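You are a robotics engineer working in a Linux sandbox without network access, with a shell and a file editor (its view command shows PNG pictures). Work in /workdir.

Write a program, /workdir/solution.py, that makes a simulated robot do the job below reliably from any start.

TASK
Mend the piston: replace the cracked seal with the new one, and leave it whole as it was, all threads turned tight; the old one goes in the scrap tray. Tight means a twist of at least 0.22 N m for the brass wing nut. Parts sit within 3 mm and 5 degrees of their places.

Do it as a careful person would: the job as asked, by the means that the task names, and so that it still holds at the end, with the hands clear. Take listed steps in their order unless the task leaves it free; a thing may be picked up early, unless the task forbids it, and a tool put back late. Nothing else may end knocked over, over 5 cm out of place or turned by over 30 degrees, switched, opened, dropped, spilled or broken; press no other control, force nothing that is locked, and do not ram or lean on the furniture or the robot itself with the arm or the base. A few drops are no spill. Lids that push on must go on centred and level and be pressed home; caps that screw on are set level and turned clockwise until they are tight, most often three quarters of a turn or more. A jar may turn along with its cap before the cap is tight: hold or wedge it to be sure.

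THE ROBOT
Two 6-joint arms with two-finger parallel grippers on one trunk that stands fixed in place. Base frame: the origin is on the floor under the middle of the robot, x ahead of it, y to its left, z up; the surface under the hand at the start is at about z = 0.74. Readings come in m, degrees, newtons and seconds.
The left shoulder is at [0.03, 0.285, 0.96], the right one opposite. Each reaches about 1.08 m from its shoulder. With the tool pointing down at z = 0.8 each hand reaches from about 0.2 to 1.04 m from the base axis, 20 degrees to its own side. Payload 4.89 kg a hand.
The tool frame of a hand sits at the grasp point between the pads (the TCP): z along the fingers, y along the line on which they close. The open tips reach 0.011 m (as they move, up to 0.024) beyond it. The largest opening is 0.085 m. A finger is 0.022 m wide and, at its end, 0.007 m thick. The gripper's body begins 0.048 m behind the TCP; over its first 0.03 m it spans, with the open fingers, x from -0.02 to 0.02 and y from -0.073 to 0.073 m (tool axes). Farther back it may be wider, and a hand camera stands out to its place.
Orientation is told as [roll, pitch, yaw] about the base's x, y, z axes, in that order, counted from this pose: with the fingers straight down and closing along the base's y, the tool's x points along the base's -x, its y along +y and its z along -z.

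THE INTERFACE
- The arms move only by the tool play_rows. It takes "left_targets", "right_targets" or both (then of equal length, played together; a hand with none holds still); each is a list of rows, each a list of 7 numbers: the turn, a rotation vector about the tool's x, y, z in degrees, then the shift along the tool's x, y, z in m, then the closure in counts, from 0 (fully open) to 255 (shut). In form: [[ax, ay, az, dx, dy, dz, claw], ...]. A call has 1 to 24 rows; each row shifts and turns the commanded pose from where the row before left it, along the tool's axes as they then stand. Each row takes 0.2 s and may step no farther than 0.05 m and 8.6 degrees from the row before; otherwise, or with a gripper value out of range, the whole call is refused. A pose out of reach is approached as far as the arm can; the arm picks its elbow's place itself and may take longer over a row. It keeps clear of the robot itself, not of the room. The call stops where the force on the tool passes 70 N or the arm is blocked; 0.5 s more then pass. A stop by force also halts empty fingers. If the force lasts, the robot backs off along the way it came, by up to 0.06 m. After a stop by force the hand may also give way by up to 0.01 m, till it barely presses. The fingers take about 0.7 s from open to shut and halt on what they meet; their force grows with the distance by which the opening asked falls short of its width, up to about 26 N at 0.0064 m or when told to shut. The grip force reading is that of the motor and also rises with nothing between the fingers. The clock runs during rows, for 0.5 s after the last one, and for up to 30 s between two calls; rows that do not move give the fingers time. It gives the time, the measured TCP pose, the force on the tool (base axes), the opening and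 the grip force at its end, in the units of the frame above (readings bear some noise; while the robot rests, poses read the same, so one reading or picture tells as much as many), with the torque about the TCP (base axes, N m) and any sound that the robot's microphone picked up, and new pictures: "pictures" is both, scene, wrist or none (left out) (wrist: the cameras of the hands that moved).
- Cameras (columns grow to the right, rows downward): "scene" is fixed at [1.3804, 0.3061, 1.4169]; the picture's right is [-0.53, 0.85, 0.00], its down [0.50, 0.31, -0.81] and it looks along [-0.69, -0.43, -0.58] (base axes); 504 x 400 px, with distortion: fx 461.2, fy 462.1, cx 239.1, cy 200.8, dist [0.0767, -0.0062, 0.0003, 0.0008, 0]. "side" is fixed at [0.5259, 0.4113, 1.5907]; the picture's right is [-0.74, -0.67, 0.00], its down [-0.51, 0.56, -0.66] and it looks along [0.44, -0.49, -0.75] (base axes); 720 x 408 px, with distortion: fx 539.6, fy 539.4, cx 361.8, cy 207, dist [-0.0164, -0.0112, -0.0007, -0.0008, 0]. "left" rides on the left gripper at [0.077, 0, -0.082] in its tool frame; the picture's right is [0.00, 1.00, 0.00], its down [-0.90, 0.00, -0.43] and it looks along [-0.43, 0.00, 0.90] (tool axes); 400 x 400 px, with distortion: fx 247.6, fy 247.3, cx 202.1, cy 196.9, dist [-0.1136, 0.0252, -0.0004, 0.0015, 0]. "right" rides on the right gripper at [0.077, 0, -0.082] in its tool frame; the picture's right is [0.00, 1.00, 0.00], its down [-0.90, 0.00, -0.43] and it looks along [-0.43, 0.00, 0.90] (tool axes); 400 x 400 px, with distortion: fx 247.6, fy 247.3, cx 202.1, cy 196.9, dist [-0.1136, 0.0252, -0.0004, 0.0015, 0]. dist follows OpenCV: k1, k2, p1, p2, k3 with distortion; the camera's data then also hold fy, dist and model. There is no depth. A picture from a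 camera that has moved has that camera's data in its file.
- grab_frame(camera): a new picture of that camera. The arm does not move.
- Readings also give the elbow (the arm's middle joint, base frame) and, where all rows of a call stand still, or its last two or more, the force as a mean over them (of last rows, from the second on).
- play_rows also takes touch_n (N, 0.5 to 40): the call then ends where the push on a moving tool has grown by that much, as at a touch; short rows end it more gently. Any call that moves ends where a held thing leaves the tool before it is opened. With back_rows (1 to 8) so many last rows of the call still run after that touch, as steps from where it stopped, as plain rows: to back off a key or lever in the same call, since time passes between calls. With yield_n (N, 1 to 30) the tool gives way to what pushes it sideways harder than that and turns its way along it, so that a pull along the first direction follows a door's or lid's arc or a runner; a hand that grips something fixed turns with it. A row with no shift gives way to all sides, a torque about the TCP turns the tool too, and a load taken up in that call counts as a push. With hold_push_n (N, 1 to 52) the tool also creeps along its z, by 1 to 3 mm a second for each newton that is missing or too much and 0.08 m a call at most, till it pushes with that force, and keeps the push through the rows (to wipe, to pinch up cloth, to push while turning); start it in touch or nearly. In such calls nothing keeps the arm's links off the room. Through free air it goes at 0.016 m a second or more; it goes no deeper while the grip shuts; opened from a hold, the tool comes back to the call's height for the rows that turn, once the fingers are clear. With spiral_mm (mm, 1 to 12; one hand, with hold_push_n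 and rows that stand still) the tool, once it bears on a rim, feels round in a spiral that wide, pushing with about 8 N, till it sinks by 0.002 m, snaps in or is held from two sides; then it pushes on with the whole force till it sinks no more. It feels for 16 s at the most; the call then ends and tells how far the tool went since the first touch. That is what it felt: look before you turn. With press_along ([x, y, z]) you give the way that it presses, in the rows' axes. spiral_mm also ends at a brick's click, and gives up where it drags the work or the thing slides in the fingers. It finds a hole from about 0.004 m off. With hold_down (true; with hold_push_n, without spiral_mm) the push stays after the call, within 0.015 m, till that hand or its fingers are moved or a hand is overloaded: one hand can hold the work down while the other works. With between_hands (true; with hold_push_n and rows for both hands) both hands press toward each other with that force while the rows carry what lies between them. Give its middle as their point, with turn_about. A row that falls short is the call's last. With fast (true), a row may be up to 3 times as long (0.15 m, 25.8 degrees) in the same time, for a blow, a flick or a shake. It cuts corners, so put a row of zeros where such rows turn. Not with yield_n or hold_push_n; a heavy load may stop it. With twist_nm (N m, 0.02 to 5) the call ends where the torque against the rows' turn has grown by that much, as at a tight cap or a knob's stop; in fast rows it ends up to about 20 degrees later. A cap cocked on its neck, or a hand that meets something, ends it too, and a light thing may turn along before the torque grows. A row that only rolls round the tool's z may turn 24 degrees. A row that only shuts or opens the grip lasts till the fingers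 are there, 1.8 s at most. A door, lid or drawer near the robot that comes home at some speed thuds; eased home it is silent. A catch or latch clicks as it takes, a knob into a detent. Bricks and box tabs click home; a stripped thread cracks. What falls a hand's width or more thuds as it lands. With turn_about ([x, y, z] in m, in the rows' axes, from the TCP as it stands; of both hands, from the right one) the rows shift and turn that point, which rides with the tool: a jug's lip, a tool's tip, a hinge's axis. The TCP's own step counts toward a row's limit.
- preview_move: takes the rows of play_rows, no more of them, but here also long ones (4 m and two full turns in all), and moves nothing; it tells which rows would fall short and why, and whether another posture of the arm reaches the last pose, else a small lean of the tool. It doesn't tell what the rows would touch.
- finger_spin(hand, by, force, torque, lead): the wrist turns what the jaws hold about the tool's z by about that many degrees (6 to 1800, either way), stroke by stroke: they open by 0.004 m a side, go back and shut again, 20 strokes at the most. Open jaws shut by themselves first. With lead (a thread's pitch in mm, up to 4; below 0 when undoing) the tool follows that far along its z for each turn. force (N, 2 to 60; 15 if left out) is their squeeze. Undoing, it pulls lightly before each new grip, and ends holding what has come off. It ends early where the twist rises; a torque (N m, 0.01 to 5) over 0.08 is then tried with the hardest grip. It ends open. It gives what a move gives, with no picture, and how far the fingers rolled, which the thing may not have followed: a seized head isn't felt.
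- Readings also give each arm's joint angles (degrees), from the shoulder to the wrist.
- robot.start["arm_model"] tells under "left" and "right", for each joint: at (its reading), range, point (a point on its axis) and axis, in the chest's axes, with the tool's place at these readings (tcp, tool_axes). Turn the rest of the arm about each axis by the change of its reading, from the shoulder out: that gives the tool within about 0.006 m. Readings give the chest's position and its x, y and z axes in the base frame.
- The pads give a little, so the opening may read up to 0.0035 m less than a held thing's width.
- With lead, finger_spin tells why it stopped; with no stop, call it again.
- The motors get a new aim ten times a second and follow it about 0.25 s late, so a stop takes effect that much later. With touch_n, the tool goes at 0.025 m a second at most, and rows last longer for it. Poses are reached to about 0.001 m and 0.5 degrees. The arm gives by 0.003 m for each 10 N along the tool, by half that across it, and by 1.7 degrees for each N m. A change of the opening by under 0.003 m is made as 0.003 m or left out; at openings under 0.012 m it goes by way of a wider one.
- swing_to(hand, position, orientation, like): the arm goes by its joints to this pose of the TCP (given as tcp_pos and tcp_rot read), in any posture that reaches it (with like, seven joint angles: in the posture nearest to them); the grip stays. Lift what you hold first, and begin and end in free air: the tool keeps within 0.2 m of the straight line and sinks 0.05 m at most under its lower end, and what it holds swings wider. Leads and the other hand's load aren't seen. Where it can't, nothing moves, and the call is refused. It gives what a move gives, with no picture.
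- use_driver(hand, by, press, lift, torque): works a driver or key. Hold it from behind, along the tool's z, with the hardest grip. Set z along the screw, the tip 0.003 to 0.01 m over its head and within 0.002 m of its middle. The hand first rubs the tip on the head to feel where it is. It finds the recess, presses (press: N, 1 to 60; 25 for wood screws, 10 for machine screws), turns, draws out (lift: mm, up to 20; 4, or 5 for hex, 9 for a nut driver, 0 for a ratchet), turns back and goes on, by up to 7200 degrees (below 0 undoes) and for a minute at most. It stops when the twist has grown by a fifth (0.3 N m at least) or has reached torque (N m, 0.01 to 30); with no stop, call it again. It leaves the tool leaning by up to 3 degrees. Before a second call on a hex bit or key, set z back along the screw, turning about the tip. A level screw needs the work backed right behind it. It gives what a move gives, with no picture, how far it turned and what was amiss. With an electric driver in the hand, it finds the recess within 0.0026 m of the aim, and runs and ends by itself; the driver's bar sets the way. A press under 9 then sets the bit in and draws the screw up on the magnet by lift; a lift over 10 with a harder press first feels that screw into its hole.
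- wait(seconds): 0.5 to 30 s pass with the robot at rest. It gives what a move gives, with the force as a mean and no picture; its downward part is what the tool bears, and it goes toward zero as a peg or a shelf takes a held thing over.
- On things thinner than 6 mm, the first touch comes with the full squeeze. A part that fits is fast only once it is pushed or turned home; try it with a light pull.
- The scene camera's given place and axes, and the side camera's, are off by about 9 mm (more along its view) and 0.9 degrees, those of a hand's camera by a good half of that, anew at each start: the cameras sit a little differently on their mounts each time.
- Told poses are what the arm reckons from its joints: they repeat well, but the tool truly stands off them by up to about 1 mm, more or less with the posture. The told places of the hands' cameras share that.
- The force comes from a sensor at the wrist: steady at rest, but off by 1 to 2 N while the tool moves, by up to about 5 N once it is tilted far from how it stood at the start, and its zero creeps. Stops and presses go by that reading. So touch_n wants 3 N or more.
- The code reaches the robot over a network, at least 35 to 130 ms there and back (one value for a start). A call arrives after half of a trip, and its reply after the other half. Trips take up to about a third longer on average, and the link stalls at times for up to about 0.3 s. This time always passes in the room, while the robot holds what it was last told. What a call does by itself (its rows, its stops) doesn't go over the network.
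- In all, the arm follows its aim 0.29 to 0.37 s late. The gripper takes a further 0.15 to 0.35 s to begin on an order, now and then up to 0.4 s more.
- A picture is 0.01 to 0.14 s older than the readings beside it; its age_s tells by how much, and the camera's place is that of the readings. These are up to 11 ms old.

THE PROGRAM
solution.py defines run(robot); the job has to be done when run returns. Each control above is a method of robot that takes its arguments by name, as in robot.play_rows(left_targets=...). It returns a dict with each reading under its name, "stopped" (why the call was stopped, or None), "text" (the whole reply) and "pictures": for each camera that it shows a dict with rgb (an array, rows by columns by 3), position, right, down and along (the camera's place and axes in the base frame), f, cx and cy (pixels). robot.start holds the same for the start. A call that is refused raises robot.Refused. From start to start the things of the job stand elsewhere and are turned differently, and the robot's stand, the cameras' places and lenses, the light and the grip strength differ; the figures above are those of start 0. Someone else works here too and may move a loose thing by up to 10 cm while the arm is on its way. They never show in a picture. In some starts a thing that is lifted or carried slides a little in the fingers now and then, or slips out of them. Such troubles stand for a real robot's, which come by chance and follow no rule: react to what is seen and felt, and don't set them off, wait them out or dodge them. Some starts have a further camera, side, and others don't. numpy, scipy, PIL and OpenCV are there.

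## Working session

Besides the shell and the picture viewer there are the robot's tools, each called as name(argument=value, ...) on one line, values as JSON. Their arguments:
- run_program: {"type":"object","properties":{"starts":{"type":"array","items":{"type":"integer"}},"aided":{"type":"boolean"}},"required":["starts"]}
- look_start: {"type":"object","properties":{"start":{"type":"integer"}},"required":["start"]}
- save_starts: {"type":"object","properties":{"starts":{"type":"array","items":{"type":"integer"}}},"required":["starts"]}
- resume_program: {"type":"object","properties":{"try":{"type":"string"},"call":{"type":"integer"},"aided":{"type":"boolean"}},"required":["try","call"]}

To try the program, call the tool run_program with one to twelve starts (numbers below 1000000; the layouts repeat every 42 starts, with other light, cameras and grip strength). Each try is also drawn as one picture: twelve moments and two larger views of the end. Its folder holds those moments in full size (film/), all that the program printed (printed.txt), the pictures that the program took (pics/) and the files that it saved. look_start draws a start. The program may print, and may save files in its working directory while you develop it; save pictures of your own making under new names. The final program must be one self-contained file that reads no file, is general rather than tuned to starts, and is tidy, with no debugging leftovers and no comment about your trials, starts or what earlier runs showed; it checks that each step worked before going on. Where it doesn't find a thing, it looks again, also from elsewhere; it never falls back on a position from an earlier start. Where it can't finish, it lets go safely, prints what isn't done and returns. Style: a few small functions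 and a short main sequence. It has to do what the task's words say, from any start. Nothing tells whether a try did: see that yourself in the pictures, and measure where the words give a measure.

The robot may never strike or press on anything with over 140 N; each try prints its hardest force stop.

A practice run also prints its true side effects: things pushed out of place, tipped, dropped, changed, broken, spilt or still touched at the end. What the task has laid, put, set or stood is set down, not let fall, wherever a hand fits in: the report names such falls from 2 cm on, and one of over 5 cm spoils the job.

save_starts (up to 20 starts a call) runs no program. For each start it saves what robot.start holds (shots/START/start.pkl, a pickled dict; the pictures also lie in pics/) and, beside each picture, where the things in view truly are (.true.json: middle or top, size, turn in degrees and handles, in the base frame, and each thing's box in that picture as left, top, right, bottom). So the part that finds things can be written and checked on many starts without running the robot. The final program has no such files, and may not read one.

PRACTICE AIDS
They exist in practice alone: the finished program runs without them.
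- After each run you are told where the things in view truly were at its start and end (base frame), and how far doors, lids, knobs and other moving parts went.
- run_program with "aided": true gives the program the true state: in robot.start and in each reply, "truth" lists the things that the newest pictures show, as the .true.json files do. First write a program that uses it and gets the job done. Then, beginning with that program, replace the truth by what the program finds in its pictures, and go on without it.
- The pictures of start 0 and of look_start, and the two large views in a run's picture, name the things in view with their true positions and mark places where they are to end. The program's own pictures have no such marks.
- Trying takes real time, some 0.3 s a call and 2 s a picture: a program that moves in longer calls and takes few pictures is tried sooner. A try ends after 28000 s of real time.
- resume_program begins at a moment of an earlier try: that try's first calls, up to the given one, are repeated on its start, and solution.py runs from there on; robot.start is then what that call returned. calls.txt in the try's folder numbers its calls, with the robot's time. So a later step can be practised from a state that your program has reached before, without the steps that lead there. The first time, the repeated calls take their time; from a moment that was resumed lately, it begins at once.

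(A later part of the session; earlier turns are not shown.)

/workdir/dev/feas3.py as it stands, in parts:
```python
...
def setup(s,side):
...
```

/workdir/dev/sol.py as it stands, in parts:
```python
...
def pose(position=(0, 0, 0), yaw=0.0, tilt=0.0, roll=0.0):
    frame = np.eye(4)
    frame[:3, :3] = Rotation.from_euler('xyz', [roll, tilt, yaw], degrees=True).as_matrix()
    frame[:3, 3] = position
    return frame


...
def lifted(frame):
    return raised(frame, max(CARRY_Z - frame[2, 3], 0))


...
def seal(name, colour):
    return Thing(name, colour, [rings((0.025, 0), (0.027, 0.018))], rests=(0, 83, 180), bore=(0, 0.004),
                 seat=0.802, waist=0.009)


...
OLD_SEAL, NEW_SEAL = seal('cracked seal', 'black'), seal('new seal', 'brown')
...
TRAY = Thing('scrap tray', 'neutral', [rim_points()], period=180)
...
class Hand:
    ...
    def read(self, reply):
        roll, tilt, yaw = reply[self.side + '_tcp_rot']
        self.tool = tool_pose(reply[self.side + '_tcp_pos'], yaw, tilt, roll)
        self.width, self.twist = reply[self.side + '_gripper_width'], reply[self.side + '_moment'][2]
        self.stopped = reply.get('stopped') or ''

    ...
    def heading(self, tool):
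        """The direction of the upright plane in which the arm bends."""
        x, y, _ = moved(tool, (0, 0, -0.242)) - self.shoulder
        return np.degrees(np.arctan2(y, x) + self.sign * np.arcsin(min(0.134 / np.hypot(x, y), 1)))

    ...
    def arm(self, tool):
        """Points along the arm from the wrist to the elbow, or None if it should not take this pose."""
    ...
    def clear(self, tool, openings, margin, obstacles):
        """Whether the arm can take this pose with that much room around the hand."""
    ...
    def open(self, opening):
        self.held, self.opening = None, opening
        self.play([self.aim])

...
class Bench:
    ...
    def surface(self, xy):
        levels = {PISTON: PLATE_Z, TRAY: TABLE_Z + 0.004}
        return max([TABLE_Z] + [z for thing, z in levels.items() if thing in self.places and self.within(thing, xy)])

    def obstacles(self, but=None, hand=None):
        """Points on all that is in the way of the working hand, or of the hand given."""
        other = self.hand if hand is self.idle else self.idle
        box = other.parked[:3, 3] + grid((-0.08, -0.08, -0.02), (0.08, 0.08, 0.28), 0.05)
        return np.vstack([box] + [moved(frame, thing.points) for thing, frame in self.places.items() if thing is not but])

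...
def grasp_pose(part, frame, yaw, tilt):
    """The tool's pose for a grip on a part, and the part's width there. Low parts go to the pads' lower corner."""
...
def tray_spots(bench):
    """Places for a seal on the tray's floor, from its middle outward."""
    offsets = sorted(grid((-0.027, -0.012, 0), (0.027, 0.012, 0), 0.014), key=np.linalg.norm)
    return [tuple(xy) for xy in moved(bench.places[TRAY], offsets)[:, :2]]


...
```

```bash
cd /workdir; cat > dev/f6.py <<'EOF'
from feas3 import *
np.set_printoptions(suppress=True,linewidth=200,precision=3)
s=0
for side in ('left','right'):
    b,c,L=setup(s,side); h=b.hand; ob=b.obstacles()
    res=[]
    for tilt in (-45,-40,-35,-30,-25,30,35,40,45,50,55,60,65):
        for xy in tray_spots(b):
            for yaw in range(-180,180,5):
                t,w=grasp_pose(OLD_SEAL,pose((*xy,b.surface(xy))),yaw,tilt)
                if h.arm(t) is None: continue
                ms=[m for m in (0.007,0.004,0.002,0.0001) if h.clear(t,[w+0.009],m,ob)]
                ml=[m for m in (0.007,0.004,0.002,0.0001) if h.clear(lifted(t),[w+0.009],m,ob)]
                res.append((tilt,yaw,np.array(xy)-b.places[TRAY][:2,3],ms[:1],ml[:1],h.arm(lifted(t)) is not None,round(h.arm(t)[:,2].min(),3),round(h.heading(t))))
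    print(side,len(res))
    good=[r for r in res if r[3]]
    for r in (good or res)[:40]: print(r)
EOF
python3 dev/f6.py
```

```text
left 242
(-45, -40, array([-0.013,  0.   ]), [0.0001], [0.007], True, np.float64(0.872), -17)
(-45, -25, array([-0.013,  0.   ]), [0.0001], [0.007], True, np.float64(0.869), -21)
(-45, -40, array([-0.013, -0.012]), [0.0001], [0.007], True, np.float64(0.871), -18)
(-45, -35, array([-0.013, -0.012]), [0.0001], [0.007], True, np.float64(0.87), -19)
(-45, -30, array([-0.013, -0.012]), [0.0001], [0.007], True, np.float64(0.869), -20)
(45, 140, array([-0.013,  0.   ]), [0.0001], [0.007], True, np.float64(0.872), -17)
(45, 140, array([-0.013, -0.012]), [0.0001], [0.007], True, np.float64(0.871), -18)
right 3033
(-40, -35, array([-0.013,  0.   ]), [0.0001], [0.007], True, np.float64(0.911), 20)
(-40, -30, array([-0.013,  0.   ]), [0.0001], [0.007], True, np.float64(0.906), 19)
(-40, -25, array([-0.013,  0.   ]), [0.0001], [0.007], True, np.float64(0.902), 18)
(-40, -35, array([-0.013, -0.012]), [0.002], [0.007], True, np.float64(0.91), 19)
(-40, -30, array([-0.013, -0.012]), [0.0001], [0.007], True, np.float64(0.905), 18)
(-35, -35, array([-0.013,  0.   ]), [0.002], [], False, np.float64(0.929), 19)
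(-35, -30, array([-0.013,  0.   ]), [0.0001], [0.007], True, np.float64(0.925), 18)
(-30, -30, array([-0.027,  0.   ]), [0.0001], [0.007], True, np.float64(0.943), 17)
(30, 150, array([-0.027,  0.   ]), [0.0001], [0.007], True, np.float64(0.943), 17)
(35, 145, array([-0.013,  0.   ]), [0.002], [], False, np.float64(0.929), 19)
(35, 150, array([-0.013,  0.   ]), [0.0001], [0.007], True, np.float64(0.925), 18)
(40, 145, array([-0.013,  0.   ]), [0.0001], [0.007], True, np.float64(0.911), 20)
(40, 150, array([-0.013,  0.   ]), [0.0001], [0.007], True, np.float64(0.906), 19)
(40, 155, array([-0.013,  0.   ]), [0.0001], [0.007], True, np.float64(0.902), 18)
(40, 145, array([-0.013, -0.012]), [0.002], [0.007], True, np.float64(0.91), 19)
(40, 150, array([-0.013, -0.012]), [0.0001], [0.007], True, np.float64(0.905), 18)
```

```bash
cd /workdir; python3 - <<'EOF'
s=open('dev/sol.py').read()
def rep(a,b,n=1):
    global s
    assert s.count(a)>=1,a
    if n: assert s.count(a)==n,(a,s.count(a))
    s=s.replace(a,b)
rep("seat=0.802, waist=0.009)","seat=0.802, grip=0.008, waist=0.009)")
open('dev/sol.py','w').write(s)
EOF
python3 dev/f6.py | grep -v "\[0.0001\], \[0"
```

```text
left 258
(-45, -50, array([-0.013,  0.   ]), [0.002], [0.007], True, np.float64(0.882), -16)
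(-45, -45, array([-0.013,  0.   ]), [0.002], [0.007], True, np.float64(0.879), -17)
(-45, -40, array([-0.013,  0.   ]), [0.002], [0.007], True, np.float64(0.878), -17)
(-45, -35, array([-0.013,  0.   ]), [0.002], [0.007], True, np.float64(0.876), -18)
(-45, -30, array([-0.013,  0.   ]), [0.002], [0.007], True, np.float64(0.875), -20)
(-45, -25, array([-0.013,  0.   ]), [0.002], [0.007], True, np.float64(0.875), -21)
(-45, -40, array([-0.013, -0.012]), [0.002], [0.007], True, np.float64(0.877), -18)
(-45, -35, array([-0.013, -0.012]), [0.002], [0.007], True, np.float64(0.876), -19)
(45, 130, array([-0.013,  0.   ]), [0.002], [0.007], True, np.float64(0.882), -16)
(45, 135, array([-0.013,  0.   ]), [0.002], [0.007], True, np.float64(0.879), -17)
(45, 140, array([-0.013,  0.   ]), [0.002], [0.007], True, np.float64(0.878), -17)
(45, 140, array([-0.013, -0.012]), [0.002], [0.007], True, np.float64(0.877), -18)
(50, 125, array([-0.013,  0.   ]), [0.002], [0.007], True, np.float64(0.862), -14)
(50, 130, array([-0.013,  0.   ]), [0.002], [0.007], True, np.float64(0.859), -15)
(50, 135, array([-0.013, -0.012]), [0.002], [0.007], True, np.float64(0.857), -17)
(50, 140, array([-0.013, -0.012]), [0.002], [0.007], True, np.float64(0.855), -18)
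right 3043
(-40, -35, array([-0.013,  0.   ]), [0.002], [0.007], True, np.float64(0.917), 20)
(-40, -30, array([-0.013,  0.   ]), [0.002], [0.007], True, np.float64(0.912), 19)
(-40, -25, array([-0.013,  0.   ]), [0.002], [0.007], True, np.float64(0.908), 18)
(-40, -40, array([-0.013, -0.012]), [0.002], [], False, np.float64(0.921), 19)
(-35, -35, array([-0.013,  0.   ]), [0.004], [], False, np.float64(0.935), 19)
(-35, -30, array([-0.013,  0.   ]), [0.002], [0.007], True, np.float64(0.931), 18)
(-35, -25, array([-0.027,  0.   ]), [0.002], [0.007], True, np.float64(0.928), 18)
(-30, -35, array([-0.027,  0.   ]), [0.0001], [], False, np.float64(0.952), 18)
(30, 145, array([-0.027,  0.   ]), [0.0001], [], False, np.float64(0.952), 18)
(35, 145, array([-0.013,  0.   ]), [0.004], [], False, np.float64(0.935), 19)
(35, 150, array([-0.013,  0.   ]), [0.002], [0.007], True, np.float64(0.931), 18)
(35, 155, array([-0.027,  0.   ]), [0.002], [0.007], True, np.float64(0.928), 18)
(40, 145, array([-0.013,  0.   ]), [0.002], [0.007], True, np.float64(0.917), 20)
(40, 150, array([-0.013,  0.   ]), [0.002], [0.007], True, np.float64(0.912), 19)
(40, 155, array([-0.013,  0.   ]), [0.002], [0.007], True, np.float64(0.908), 18)
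(40, 140, array([-0.013, -0.012]), [0.002], [], False, np.float64(0.921), 19)
```

```bash
cd /workdir && wc -l dev/sol.py && sed -n 1,420p dev/sol.py
```

```text
1024 dev/sol.py
"""Mend the pump piston: swap its cracked seal for the new one and screw it together again.

One hand does the work, guided by its own camera, which it first calibrates on the bolts of the
piston's plate. Lengths are in m, angles in degrees, and poses are 4 x 4 matrices in the base frame.
"""
from copy import copy
from dataclasses import dataclass
from functools import cached_property
from itertools import product

import cv2
import numpy as np
from scipy.optimize import least_squares
from scipy.spatial.transform import Rotation

TABLE_Z, PLATE_Z, BOLT_Z, STUD_Z, CARRY_Z = 0.74, 0.751, 0.7533, 0.861, 0.915
THREAD_Z, PITCH = 0.859, 0.0015  # the nut's underside where it meets the thread; rise per turn
SNUG, TIGHT = 0.12, 0.34  # N m, the latter with a margin over the 0.22 asked for
TIGHTENING = 17  # the turn from snug to tight
FULLY_OPEN, NUT_CLEARANCE, LETTING_GO = 0.085, 0.066, 0.009
TILTS = (0, -10, 10, -20, 20, -25, -30, 30, -35, 35, -40, 40, 45, 50)  # below 0 the hand's camera is low
STEEP_TILTS = (60, 65, 70)
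YAWS = range(-180, 180, 15)
ARM_RADIUS = 0.05
TRIES, MOST_STROKES = 8, 30


class Failure(Exception):
    """The job cannot go on."""


class Slipped(Exception):
    """The held part has left the fingers."""


# ---------------------------------------------------------------------------------------- geometry

def pose(position=(0, 0, 0), yaw=0.0, tilt=0.0, roll=0.0):
    frame = np.eye(4)
    frame[:3, :3] = Rotation.from_euler('xyz', [roll, tilt, yaw], degrees=True).as_matrix()
    frame[:3, 3] = position
    return frame


def tool_pose(position, yaw, tilt=0.0, roll=0.0):
    return pose(position, yaw, tilt, roll) @ np.diag([-1.0, 1.0, -1.0, 1.0])


def moved(frame, points):
    return np.asarray(points) @ frame[:3, :3].T + frame[:3, 3]


def raised(frame, height):
    return pose((0, 0, height)) @ frame


def lifted(frame):
    return raised(frame, max(CARRY_Z - frame[2, 3], 0))


def yaw_of(frame):
    return np.degrees(np.arctan2(-frame[0, 1], frame[1, 1]))


def wrap(angle, period=360):
    return (angle + period / 2) % period - period / 2


def grid(low, high, step=np.inf):
    """Points that fill a box; without a step, its corners."""
    axes = [np.unique(np.linspace(a, b, 2 + int(abs(b - a) / step))) for a, b in zip(low, high)]
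    return np.array(list(product(*axes)))


def rings(*circles):
    """Points on level circles about the z axis, each given as (radius, height)."""
    angles = np.radians(np.arange(0, 360, 10))
    return np.vstack([np.c_[r * np.cos(angles), r * np.sin(angles), np.full(36, z)] for r, z in circles])


# ------------------------------------------------------------------------------------------ things

@dataclass(eq=False)
class Thing:
    """A rigid shape with its origin in the middle of its underside."""
    name: str
    colour: str
    pieces: list  # convex sets of points
    period: int = 0  # the turn after which it looks the same when upright; 0 if it is round
    rests: tuple = (0,)  # the rolls about its x axis at which it can lie
    bore: tuple = ()  # heights of the lower and upper mouth of its hole
    normals: np.ndarray = None  # given for mirror-like steel, which shows only where it faces the sky
    seat: float = 0.0  # height of its underside on the piston
    grip: float = 0.002  # height of the fingertips on it when it is upright
    waist: float = 0.0  # height at which it is gripped when it is not
    least: float = 0.6  # the likeness from which it counts as found

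    @cached_property
    def points(self):
        return np.vstack(self.pieces)

    @cached_property
    def size(self):
        return np.ptp(self.points, axis=0).max()

    def resting(self, x, y, yaw, roll, surface):
        frame = pose(yaw=yaw, roll=roll)
        points = moved(frame, self.points)
        middle = moved(frame, (0, 0, self.points[:, 2].max() / 2))
        frame[:3, 3] = x - middle[0], y - middle[1], surface - points[:, 2].min(initial=0)
        return frame


def seal(name, colour):
    return Thing(name, colour, [rings((0.025, 0), (0.027, 0.018))], rests=(0, 83, 180), bore=(0, 0.004),
                 seat=0.802, grip=0.008, waist=0.009)


def wing(side):
    outline = [(9.6, 2.8), (21.9, 8.5), (26, 16.5), (26, 21.6), (21, 24.5), (12.6, 19), (10, 13.8)]
    return np.array([(side * r, y, z) for r, z in outline for y in (-2, 2)]) / 1000


def leaflet_points():
    """The front of the leaning board and the two ends of its stand."""
    slices = [(z, -0.0965 + 0.21 * z, 0.0965 - 0.51 * z) for z in np.linspace(0, 0.265, 25)]
    return np.vstack([grid((-0.21, front, z), (0.21, front, z), 0.012) for z, _, front in slices]
                     + [grid((x, back, z), (x, front, z), 0.02) for z, back, front in slices for x in (-0.21, 0.21)])


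def rim_points():
    points = grid((-0.064, -0.049, 0.028), (0.064, 0.049, 0.028), 0.005)
    return points[(abs(points[:, 0]) > 0.063) | (abs(points[:, 1]) > 0.048)]


OLD_SEAL, NEW_SEAL = seal('cracked seal', 'black'), seal('new seal', 'brown')
FOLLOWER = Thing('follower', 'brass', [rings((0.023, 0), (0.023, 0.005)), rings((0.012, 0.005), (0.012, 0.028))],
                 rests=(0, 115, 180), bore=(0, 0.028), seat=0.806, grip=0.015, waist=0.004, least=0.72)
SPACER = Thing('spacer', 'steel', [rings((0.0105, 0), (0.0105, 0.016), (0.0105, 0.016))], rests=(0, 90),
               bore=(0, 0.016), normals=rings((1, 0), (1, 0), (0, 1)), seat=0.834, waist=0.008)
NUT = Thing('wing nut', 'brass', [rings((0.01, 0), (0.01, 0.012)), wing(1), wing(-1)], period=180,
            rests=(0, 90, 122), bore=(0, 0.012), seat=0.85, waist=0.019)
PISTON = Thing('piston', 'piston', [grid((-0.065, -0.04, 0), (0.065, 0.04, PLATE_Z - TABLE_Z), 0.006),
                                    grid((-0.033, -0.024, 0.01), (0.033, 0.024, 0.04), 0.012),
                                    rings(*[(0.027, z) for z in (0.05, 0.065, 0.08)]),
                                    rings(*[(0.012, z) for z in (0.09, 0.105, STUD_Z - TABLE_Z)])],
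               period=180, least=0.5)
TRAY = Thing('scrap tray', 'neutral', [rim_points()], period=180)
LEAFLET = Thing('leaflet', 'print', [leaflet_points()], period=360)
CROWN = rings((0.028, 0.105), (0.028, 0.146))  # the room that a part on the end of the stud takes up
BOLTS = grid((-0.057, -0.027, BOLT_Z - TABLE_Z), (0.057, 0.027, BOLT_Z - TABLE_Z))


# ------------------------------------------------------------------------------------------ vision

def ramp(value, low, high):
    return np.clip((value - low) / (high - low), 0, 1)


def blobs(mask, least):
    """The patches of a mask that have at least so many pixels, largest first, as lists of pixels."""
    count, labels, stats, _ = cv2.connectedComponentsWithStats((mask > 0.5).astype(np.uint8))
    order = sorted(range(1, count), key=lambda k: -stats[k, 4])
    return [np.argwhere(labels == k)[:, ::-1] for k in order if stats[k, 4] >= least]


def paint(canvas, pixels, value):
    """Fill the convex hull of the pixels."""
    if len(pixels) > 2:
        hull = cv2.convexHull(np.round(np.clip(pixels, -3000, 3000) * 16).astype(np.int32))
        cv2.fillConvexPoly(canvas, hull, value, shift=4)
    return canvas


def colour_masks(rgb):
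    """How much each pixel belongs to each colour, judged against the green of the table."""
    rgb = cv2.GaussianBlur(rgb.astype(np.float32), (0, 0), 0.7)
    r, g, b = rgb.transpose(2, 0, 1)
    green = (2 * g > 1.07 * (r + b)) & (g > r) & (g > 40)
    r, g, b = (rgb / np.median(rgb[green] if green.any() else rgb[g >= 0] + 1, axis=0)).transpose(2, 0, 1)
    light = (r + g + b) / 3
    warm, yellow = (r - g) / (light + 0.1), (g - b) / (light + 0.1)
    neutral = ramp(warm - yellow, 0.1, 0.2) * (yellow < 0.06) * (warm < 0.4)
    masks = {'table': (abs(warm) < 0.1) * (abs(yellow) < 0.15) * (light > 0.35),
             'brass': ramp(yellow, 0.15, 0.3) * (yellow > 0.6 * warm) * ramp(light, 0.2, 0.35),
             'brown': ramp(warm, 0.2, 0.35) * (yellow < 0.62 * warm) * (yellow > 0.1 * warm),
             'black': ramp(light, 0.5, 0.38) * ramp(warm - yellow, 0.02, 0.1) * (yellow < 0.06),
             'steel': neutral * ramp(light, 0.6, 0.8),
             'neutral': neutral}
    masks['print'] = np.zeros(g.shape, np.float32)
    for sheet in blobs(masks['steel'], 6000):
        paint(masks['print'], sheet, 1)
    masks['piston'] = np.maximum(ramp(light, 0.7, 0.55), masks['brass']) * (1 - masks['print'])
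    return {name: mask.astype(np.float32) for name, mask in masks.items()}


class View:
    """An undistorted picture of a hand's camera, sorted into colours."""

    def __init__(self, picture, mount):
        self.focal = np.array([picture['f'], picture.get('fy', picture['f'])])
        self.centre = np.array([picture['cx'], picture['cy']])
        lens = np.vstack([np.c_[np.diag(self.focal), self.centre], (0, 0, 1)])
        self.masks = colour_masks(cv2.undistort(picture['rgb'], lens, np.array(picture.get('dist', [0.0] * 5))))
        self.told = np.eye(4)
        self.told[:3] = np.transpose([picture[key] for key in ('right', 'down', 'along', 'position')])
        self.camera = self.told @ mount
        self.seen = np.ones_like(self.masks['table'])
        green = np.vstack(blobs(self.masks['table'], 2000) + [np.empty((0, 2), int)])
        self.table = paint(np.zeros_like(self.seen), green, 1)

    def project(self, points):
        """Pixels of those points that lie in front of the camera."""
        local = (points - self.camera[:3, 3]) @ self.camera[:3, :3]
        local = local[local[:, 2] > 0.01]
        return local[:, :2] / local[:, 2:] * self.focal + self.centre

    def on_level(self, pixels, height):
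        """Where the rays through these pixels meet a level plane."""
        pixels = np.atleast_2d(pixels)
        rays = np.c_[(pixels - self.centre) / self.focal, np.ones(len(pixels))] @ self.camera[:3, :3].T
        return self.camera[:3, 3] + rays * (height - self.camera[2, 3]) / np.minimum(rays[:, 2:], -0.1)

    def hide(self, pieces, border=3):
        """Leave out the pixels that these convex pieces cover."""
        cover = np.zeros_like(self.seen)
        for piece in pieces:
            paint(cover, self.project(piece), 1)
        self.seen = self.seen * (1 - cv2.dilate(cover, np.ones((2 * border + 1,) * 2)))

    def outline(self, thing, frame):
        """The pixels of a thing's pieces and of the visible mouth of its hole."""
        toward = self.camera[:3, 3] - frame[:3, 3]
        toward /= np.linalg.norm(toward)
        pieces = thing.pieces
        if thing.normals is not None:
            normals = thing.normals @ frame[:3, :3].T
            pieces = [thing.points[2 * (normals @ toward) * np.maximum(normals[:, 2], 0) > toward[2]]]
        mouth = rings((0.0055, thing.bore[int(toward @ frame[:3, 2] > 0)])) if thing.bore else np.empty((0, 3))
        return [self.project(moved(frame, piece)) for piece in pieces], self.project(moved(frame, mouth))

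    def overlap(self, thing, frame):
        """Pixels on which a thing at this pose and the picture agree, and pixels that either claims."""
        pieces, mouth = self.outline(thing, frame)
        pixels = np.vstack(pieces)
        if len(pixels) < 3:
            return 0.0, 0.0
        border = 3 + 0.1 * np.ptp(pixels, axis=0).max()
        low, high = np.clip([pixels.min(0) - border, pixels.max(0) + border + 2], 0, self.seen.shape[::-1]).astype(int)
        if (high - low).min() < 2:
            return 0.0, 0.0
        canvas = np.zeros(2 * (high - low)[::-1], np.float32)
        for piece, value in zip(pieces + [mouth], [1] * len(pieces) + [0]):
            paint(canvas, 2 * (piece - low) + 0.5, value)
        shape = cv2.resize(canvas, None, fx=0.5, fy=0.5, interpolation=cv2.INTER_AREA)
        window = np.s_[low[1]:high[1], low[0]:high[0]]
        seen, mask = self.seen[window], self.masks[thing.colour][window]
        return float((np.minimum(shape, mask) * seen).sum()), float((np.maximum(shape, mask) * seen).sum())


def likeness(thing, frame, views):
    agreed, claimed = np.sum([view.overlap(thing, frame) for view in views], axis=0)
    return agreed / (claimed + 20)


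def climb(score, start, steps):
    """Pattern search for the best score; returns it and where it is."""
    best, at, steps = score(start), np.array(start, float), np.array(steps, float)
    for _ in range(6):
        for _ in range(10):
            trials = [at + sign * step for step in np.diag(steps) if step.any() for sign in (1, -1)]
            value, trial = max(((score(trial), trial) for trial in trials), key=lambda pair: pair[0])
            if value <= best:
                break
            best, at = value, trial
        steps /= 2
    return best, at


def guesses(thing, view, surface):
    """Rough resting places (x, y, yaw, roll, surface) of a thing, one set for each patch of its colour."""
    mask = view.masks[thing.colour] * view.seen * (1 if thing is LEAFLET else view.table)
    for patch in blobs(mask, 25)[:8]:
        x, y, _ = view.on_level(patch.mean(0), TABLE_Z + thing.points[:, 2].mean())[0]
        for roll in thing.rests:
            period = 360 if roll % 180 else thing.period
            for yaw in range(0, max(period, 1), 15):
                front = moved(pose(yaw=yaw), (0, 1, 0))[:2]
                if thing is not LEAFLET or front @ (view.camera[:2, 3] - (x, y)) > 0:
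                    yield x, y, yaw, roll, surface((x, y))


def find(thing, views, surface=lambda xy: TABLE_Z):
    """The resting pose at which a thing best explains the views, or None if it is not in them."""
    def score(place):
        return likeness(thing, thing.resting(*place), views)

    ranked = sorted(guesses(thing, views[0], surface), key=score, reverse=True)
    starts = [place for roll in thing.rests for place in [p for p in ranked if p[3] == roll][:3]]
    fits = [climb(score, place, (thing.size / 12, thing.size / 12, 10 * bool(thing.period or place[3] % 180), 0, 0))
            for place in starts]
    best, place = max(fits, key=lambda fit: fit[0], default=(0, None))
    return thing.resting(*place) if best >= thing.least else None


def bolt_pixels(view, plate, gate):
    """Pairs of a bolt's number and the middle of the bright spot that lies where it is expected."""
    mask = view.masks['steel']
    spots = [np.average(spot, axis=0, weights=mask[spot[:, 1], spot[:, 0]])
             for spot in blobs(mask * view.seen, 8) if len(spot) < 250]
    for number, expected in enumerate(view.project(moved(plate, BOLTS))):
        near = [spot for spot in spots if np.linalg.norm(spot - expected) < gate]
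        if near:
            yield number, min(near, key=lambda spot: np.linalg.norm(spot - expected))


def calibrate(views, plate):
    """Solve for the camera's true place on the hand and the plate's pose; returns both, or None."""
    def unpack(values):
        mount = pose(values[:3] / 1000, *values[3:6])
        for view in views:
            view.camera = view.told @ mount
        return mount, plate @ pose((*values[6:8] / 1000, 0), values[8])

    def errors(values):
        bolts = moved(unpack(values)[1], BOLTS)
        misses = [view.project(bolts)[number] - pixel for view, number, pixel in sightings]
        return np.concatenate(misses + [values[:3] / 30, values[3:6] / 3])

    values = np.zeros(9)
    for gate in (24, 10, 3):
        sightings = [(view, *pair) for view in views for pair in bolt_pixels(view, unpack(values)[1], gate)]
        if len(sightings) < 9:
            return None
        values = least_squares(errors, values, loss='soft_l1', f_scale=0.5).x
    return unpack(values)


# -------------------------------------------------------------------------------------------- hand

def finger_reach(opening):
    """How far the fingertips stand beyond the TCP."""
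    return np.interp(opening, (0.024, 0.04, 0.054, 0.07, FULLY_OPEN), (0.0238, 0.0226, 0.0206, 0.0168, 0.011))


def hand_blocks(opening):
    """Opposite corners of boxes that hold the fingertips, the fingers, the body and the camera."""
    half, tip = opening / 2, finger_reach(opening)
    finger = [(0.011, 0.008, tip - 0.03, tip), (0.012, 0.016, tip - 0.04, tip - 0.03), (0.018, 0.03, -0.05, tip - 0.04)]
    blocks = [[(-x, side * half, back), (x, side * (half + thick), front)]
              for x, thick, back, front in finger for side in (-1, 1)]
    blocks += [[(-0.02, -0.073, -0.08), (0.02, 0.073, -0.048)], [(-0.04, -0.065, -0.2), (0.04, 0.065, -0.08)],
               [(0.04, -0.03, -0.125), (0.105, 0.03, -0.07)]]
    return np.sort(blocks, axis=1)


class Hand:
    """One arm. It keeps the pose last commanded (aim) beside the measured one (tool)."""

    def __init__(self, robot, side):
        self.robot, self.side, self.sign = robot, side, 1 if side == 'left' else -1
        self.shoulder = np.add(robot.start['chest position'], robot.start['arm_model'][side]['point'][0])
        self.mount, self.plate = np.eye(4), None  # from the calibration: the camera's error, the plate's pose
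        self.opening = FULLY_OPEN
        self.held, self.grip, self.held_width = None, None, 0.0
        self.read(robot.start)
        self.aim = self.tool
        plane = pose(self.shoulder, self.heading(self.tool))
        self.parked = tool_pose(moved(plane, (0.33, -self.sign * 0.134, 0.17)), 0)  # folded, out of the other's way

    def read(self, reply):
        roll, tilt, yaw = reply[self.side + '_tcp_rot']
        self.tool = tool_pose(reply[self.side + '_tcp_pos'], yaw, tilt, roll)
        self.width, self.twist = reply[self.side + '_gripper_width'], reply[self.side + '_moment'][2]
        self.stopped = reply.get('stopped') or ''

    @property
    def load(self):
        """The pose of the held part."""
        return self.tool @ self.grip

    def heading(self, tool):
        """The direction of the upright plane in which the arm bends."""
        x, y, _ = moved(tool, (0, 0, -0.242)) - self.shoulder
        return np.degrees(np.arctan2(y, x) + self.sign * np.arcsin(min(0.134 / np.hypot(x, y), 1)))

    def coordinates(self, tool):
        """x, y, z, yaw and tilt, with the yaw counted the way the wrist can turn."""
        heading = self.heading(tool)
        return np.r_[tool[:3, 3], heading + wrap(yaw_of(tool) - heading), np.degrees(np.arcsin(tool[2, 0]))]

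    def arm(self, tool):
        """Points along the arm from the wrist to the elbow, or None if it should not take this pose."""
        heading = self.heading(tool)
        left = np.array([-np.sin(np.radians(heading)), np.cos(np.radians(heading)), 0])
        link = np.cross(left, tool[:3, 2])
        link /= np.linalg.norm(link)
        wrist = moved(tool, (0, 0, -0.242))
        cuff = wrist + 0.1 * link + 0.134 * self.sign * left
        span = np.linalg.norm(cuff - self.shoulder)
        if not 0.3 < span < 0.812 or tool[:3, 0] @ link < -0.97 or self.sign * heading > 5:
            return None
        out, along = (cuff - self.shoulder) / span, (span ** 2 + 0.425 ** 2 - 0.392 ** 2) / (2 * span)
        elbow = self.shoulder + along * out + np.sqrt(0.425 ** 2 - along ** 2) * np.cross(out, left)
        return np.vstack([wrist, np.linspace(wrist + 0.1 * link, cuff + 0.025 * self.sign * left, 4),
                          np.linspace(cuff, elbow, 10)[1:]])

    def reaches(self, xy):
        """Whether it can work at this place with the fingers straight down."""
        return self.arm(tool_pose((*xy, CARRY_Z), 0)) is not None

    def clear(self, tool, openings, margin, obstacles):
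        """Whether the arm can take this pose with that much room around the hand."""
        arm = self.arm(tool)
        if arm is None or arm[:, 2].min() < TABLE_Z + 0.075:
            return False
        blocks = np.vstack([hand_blocks(opening) for opening in openings])
        local = moved(np.linalg.inv(tool), obstacles)[:, None]
        gaps = np.linalg.norm(local - np.clip(local, blocks[:, 0], blocks[:, 1]), axis=2)
        return gaps.min() > margin and np.linalg.norm(obstacles[:, None] - arm, axis=2).min() > ARM_RADIUS + margin
```

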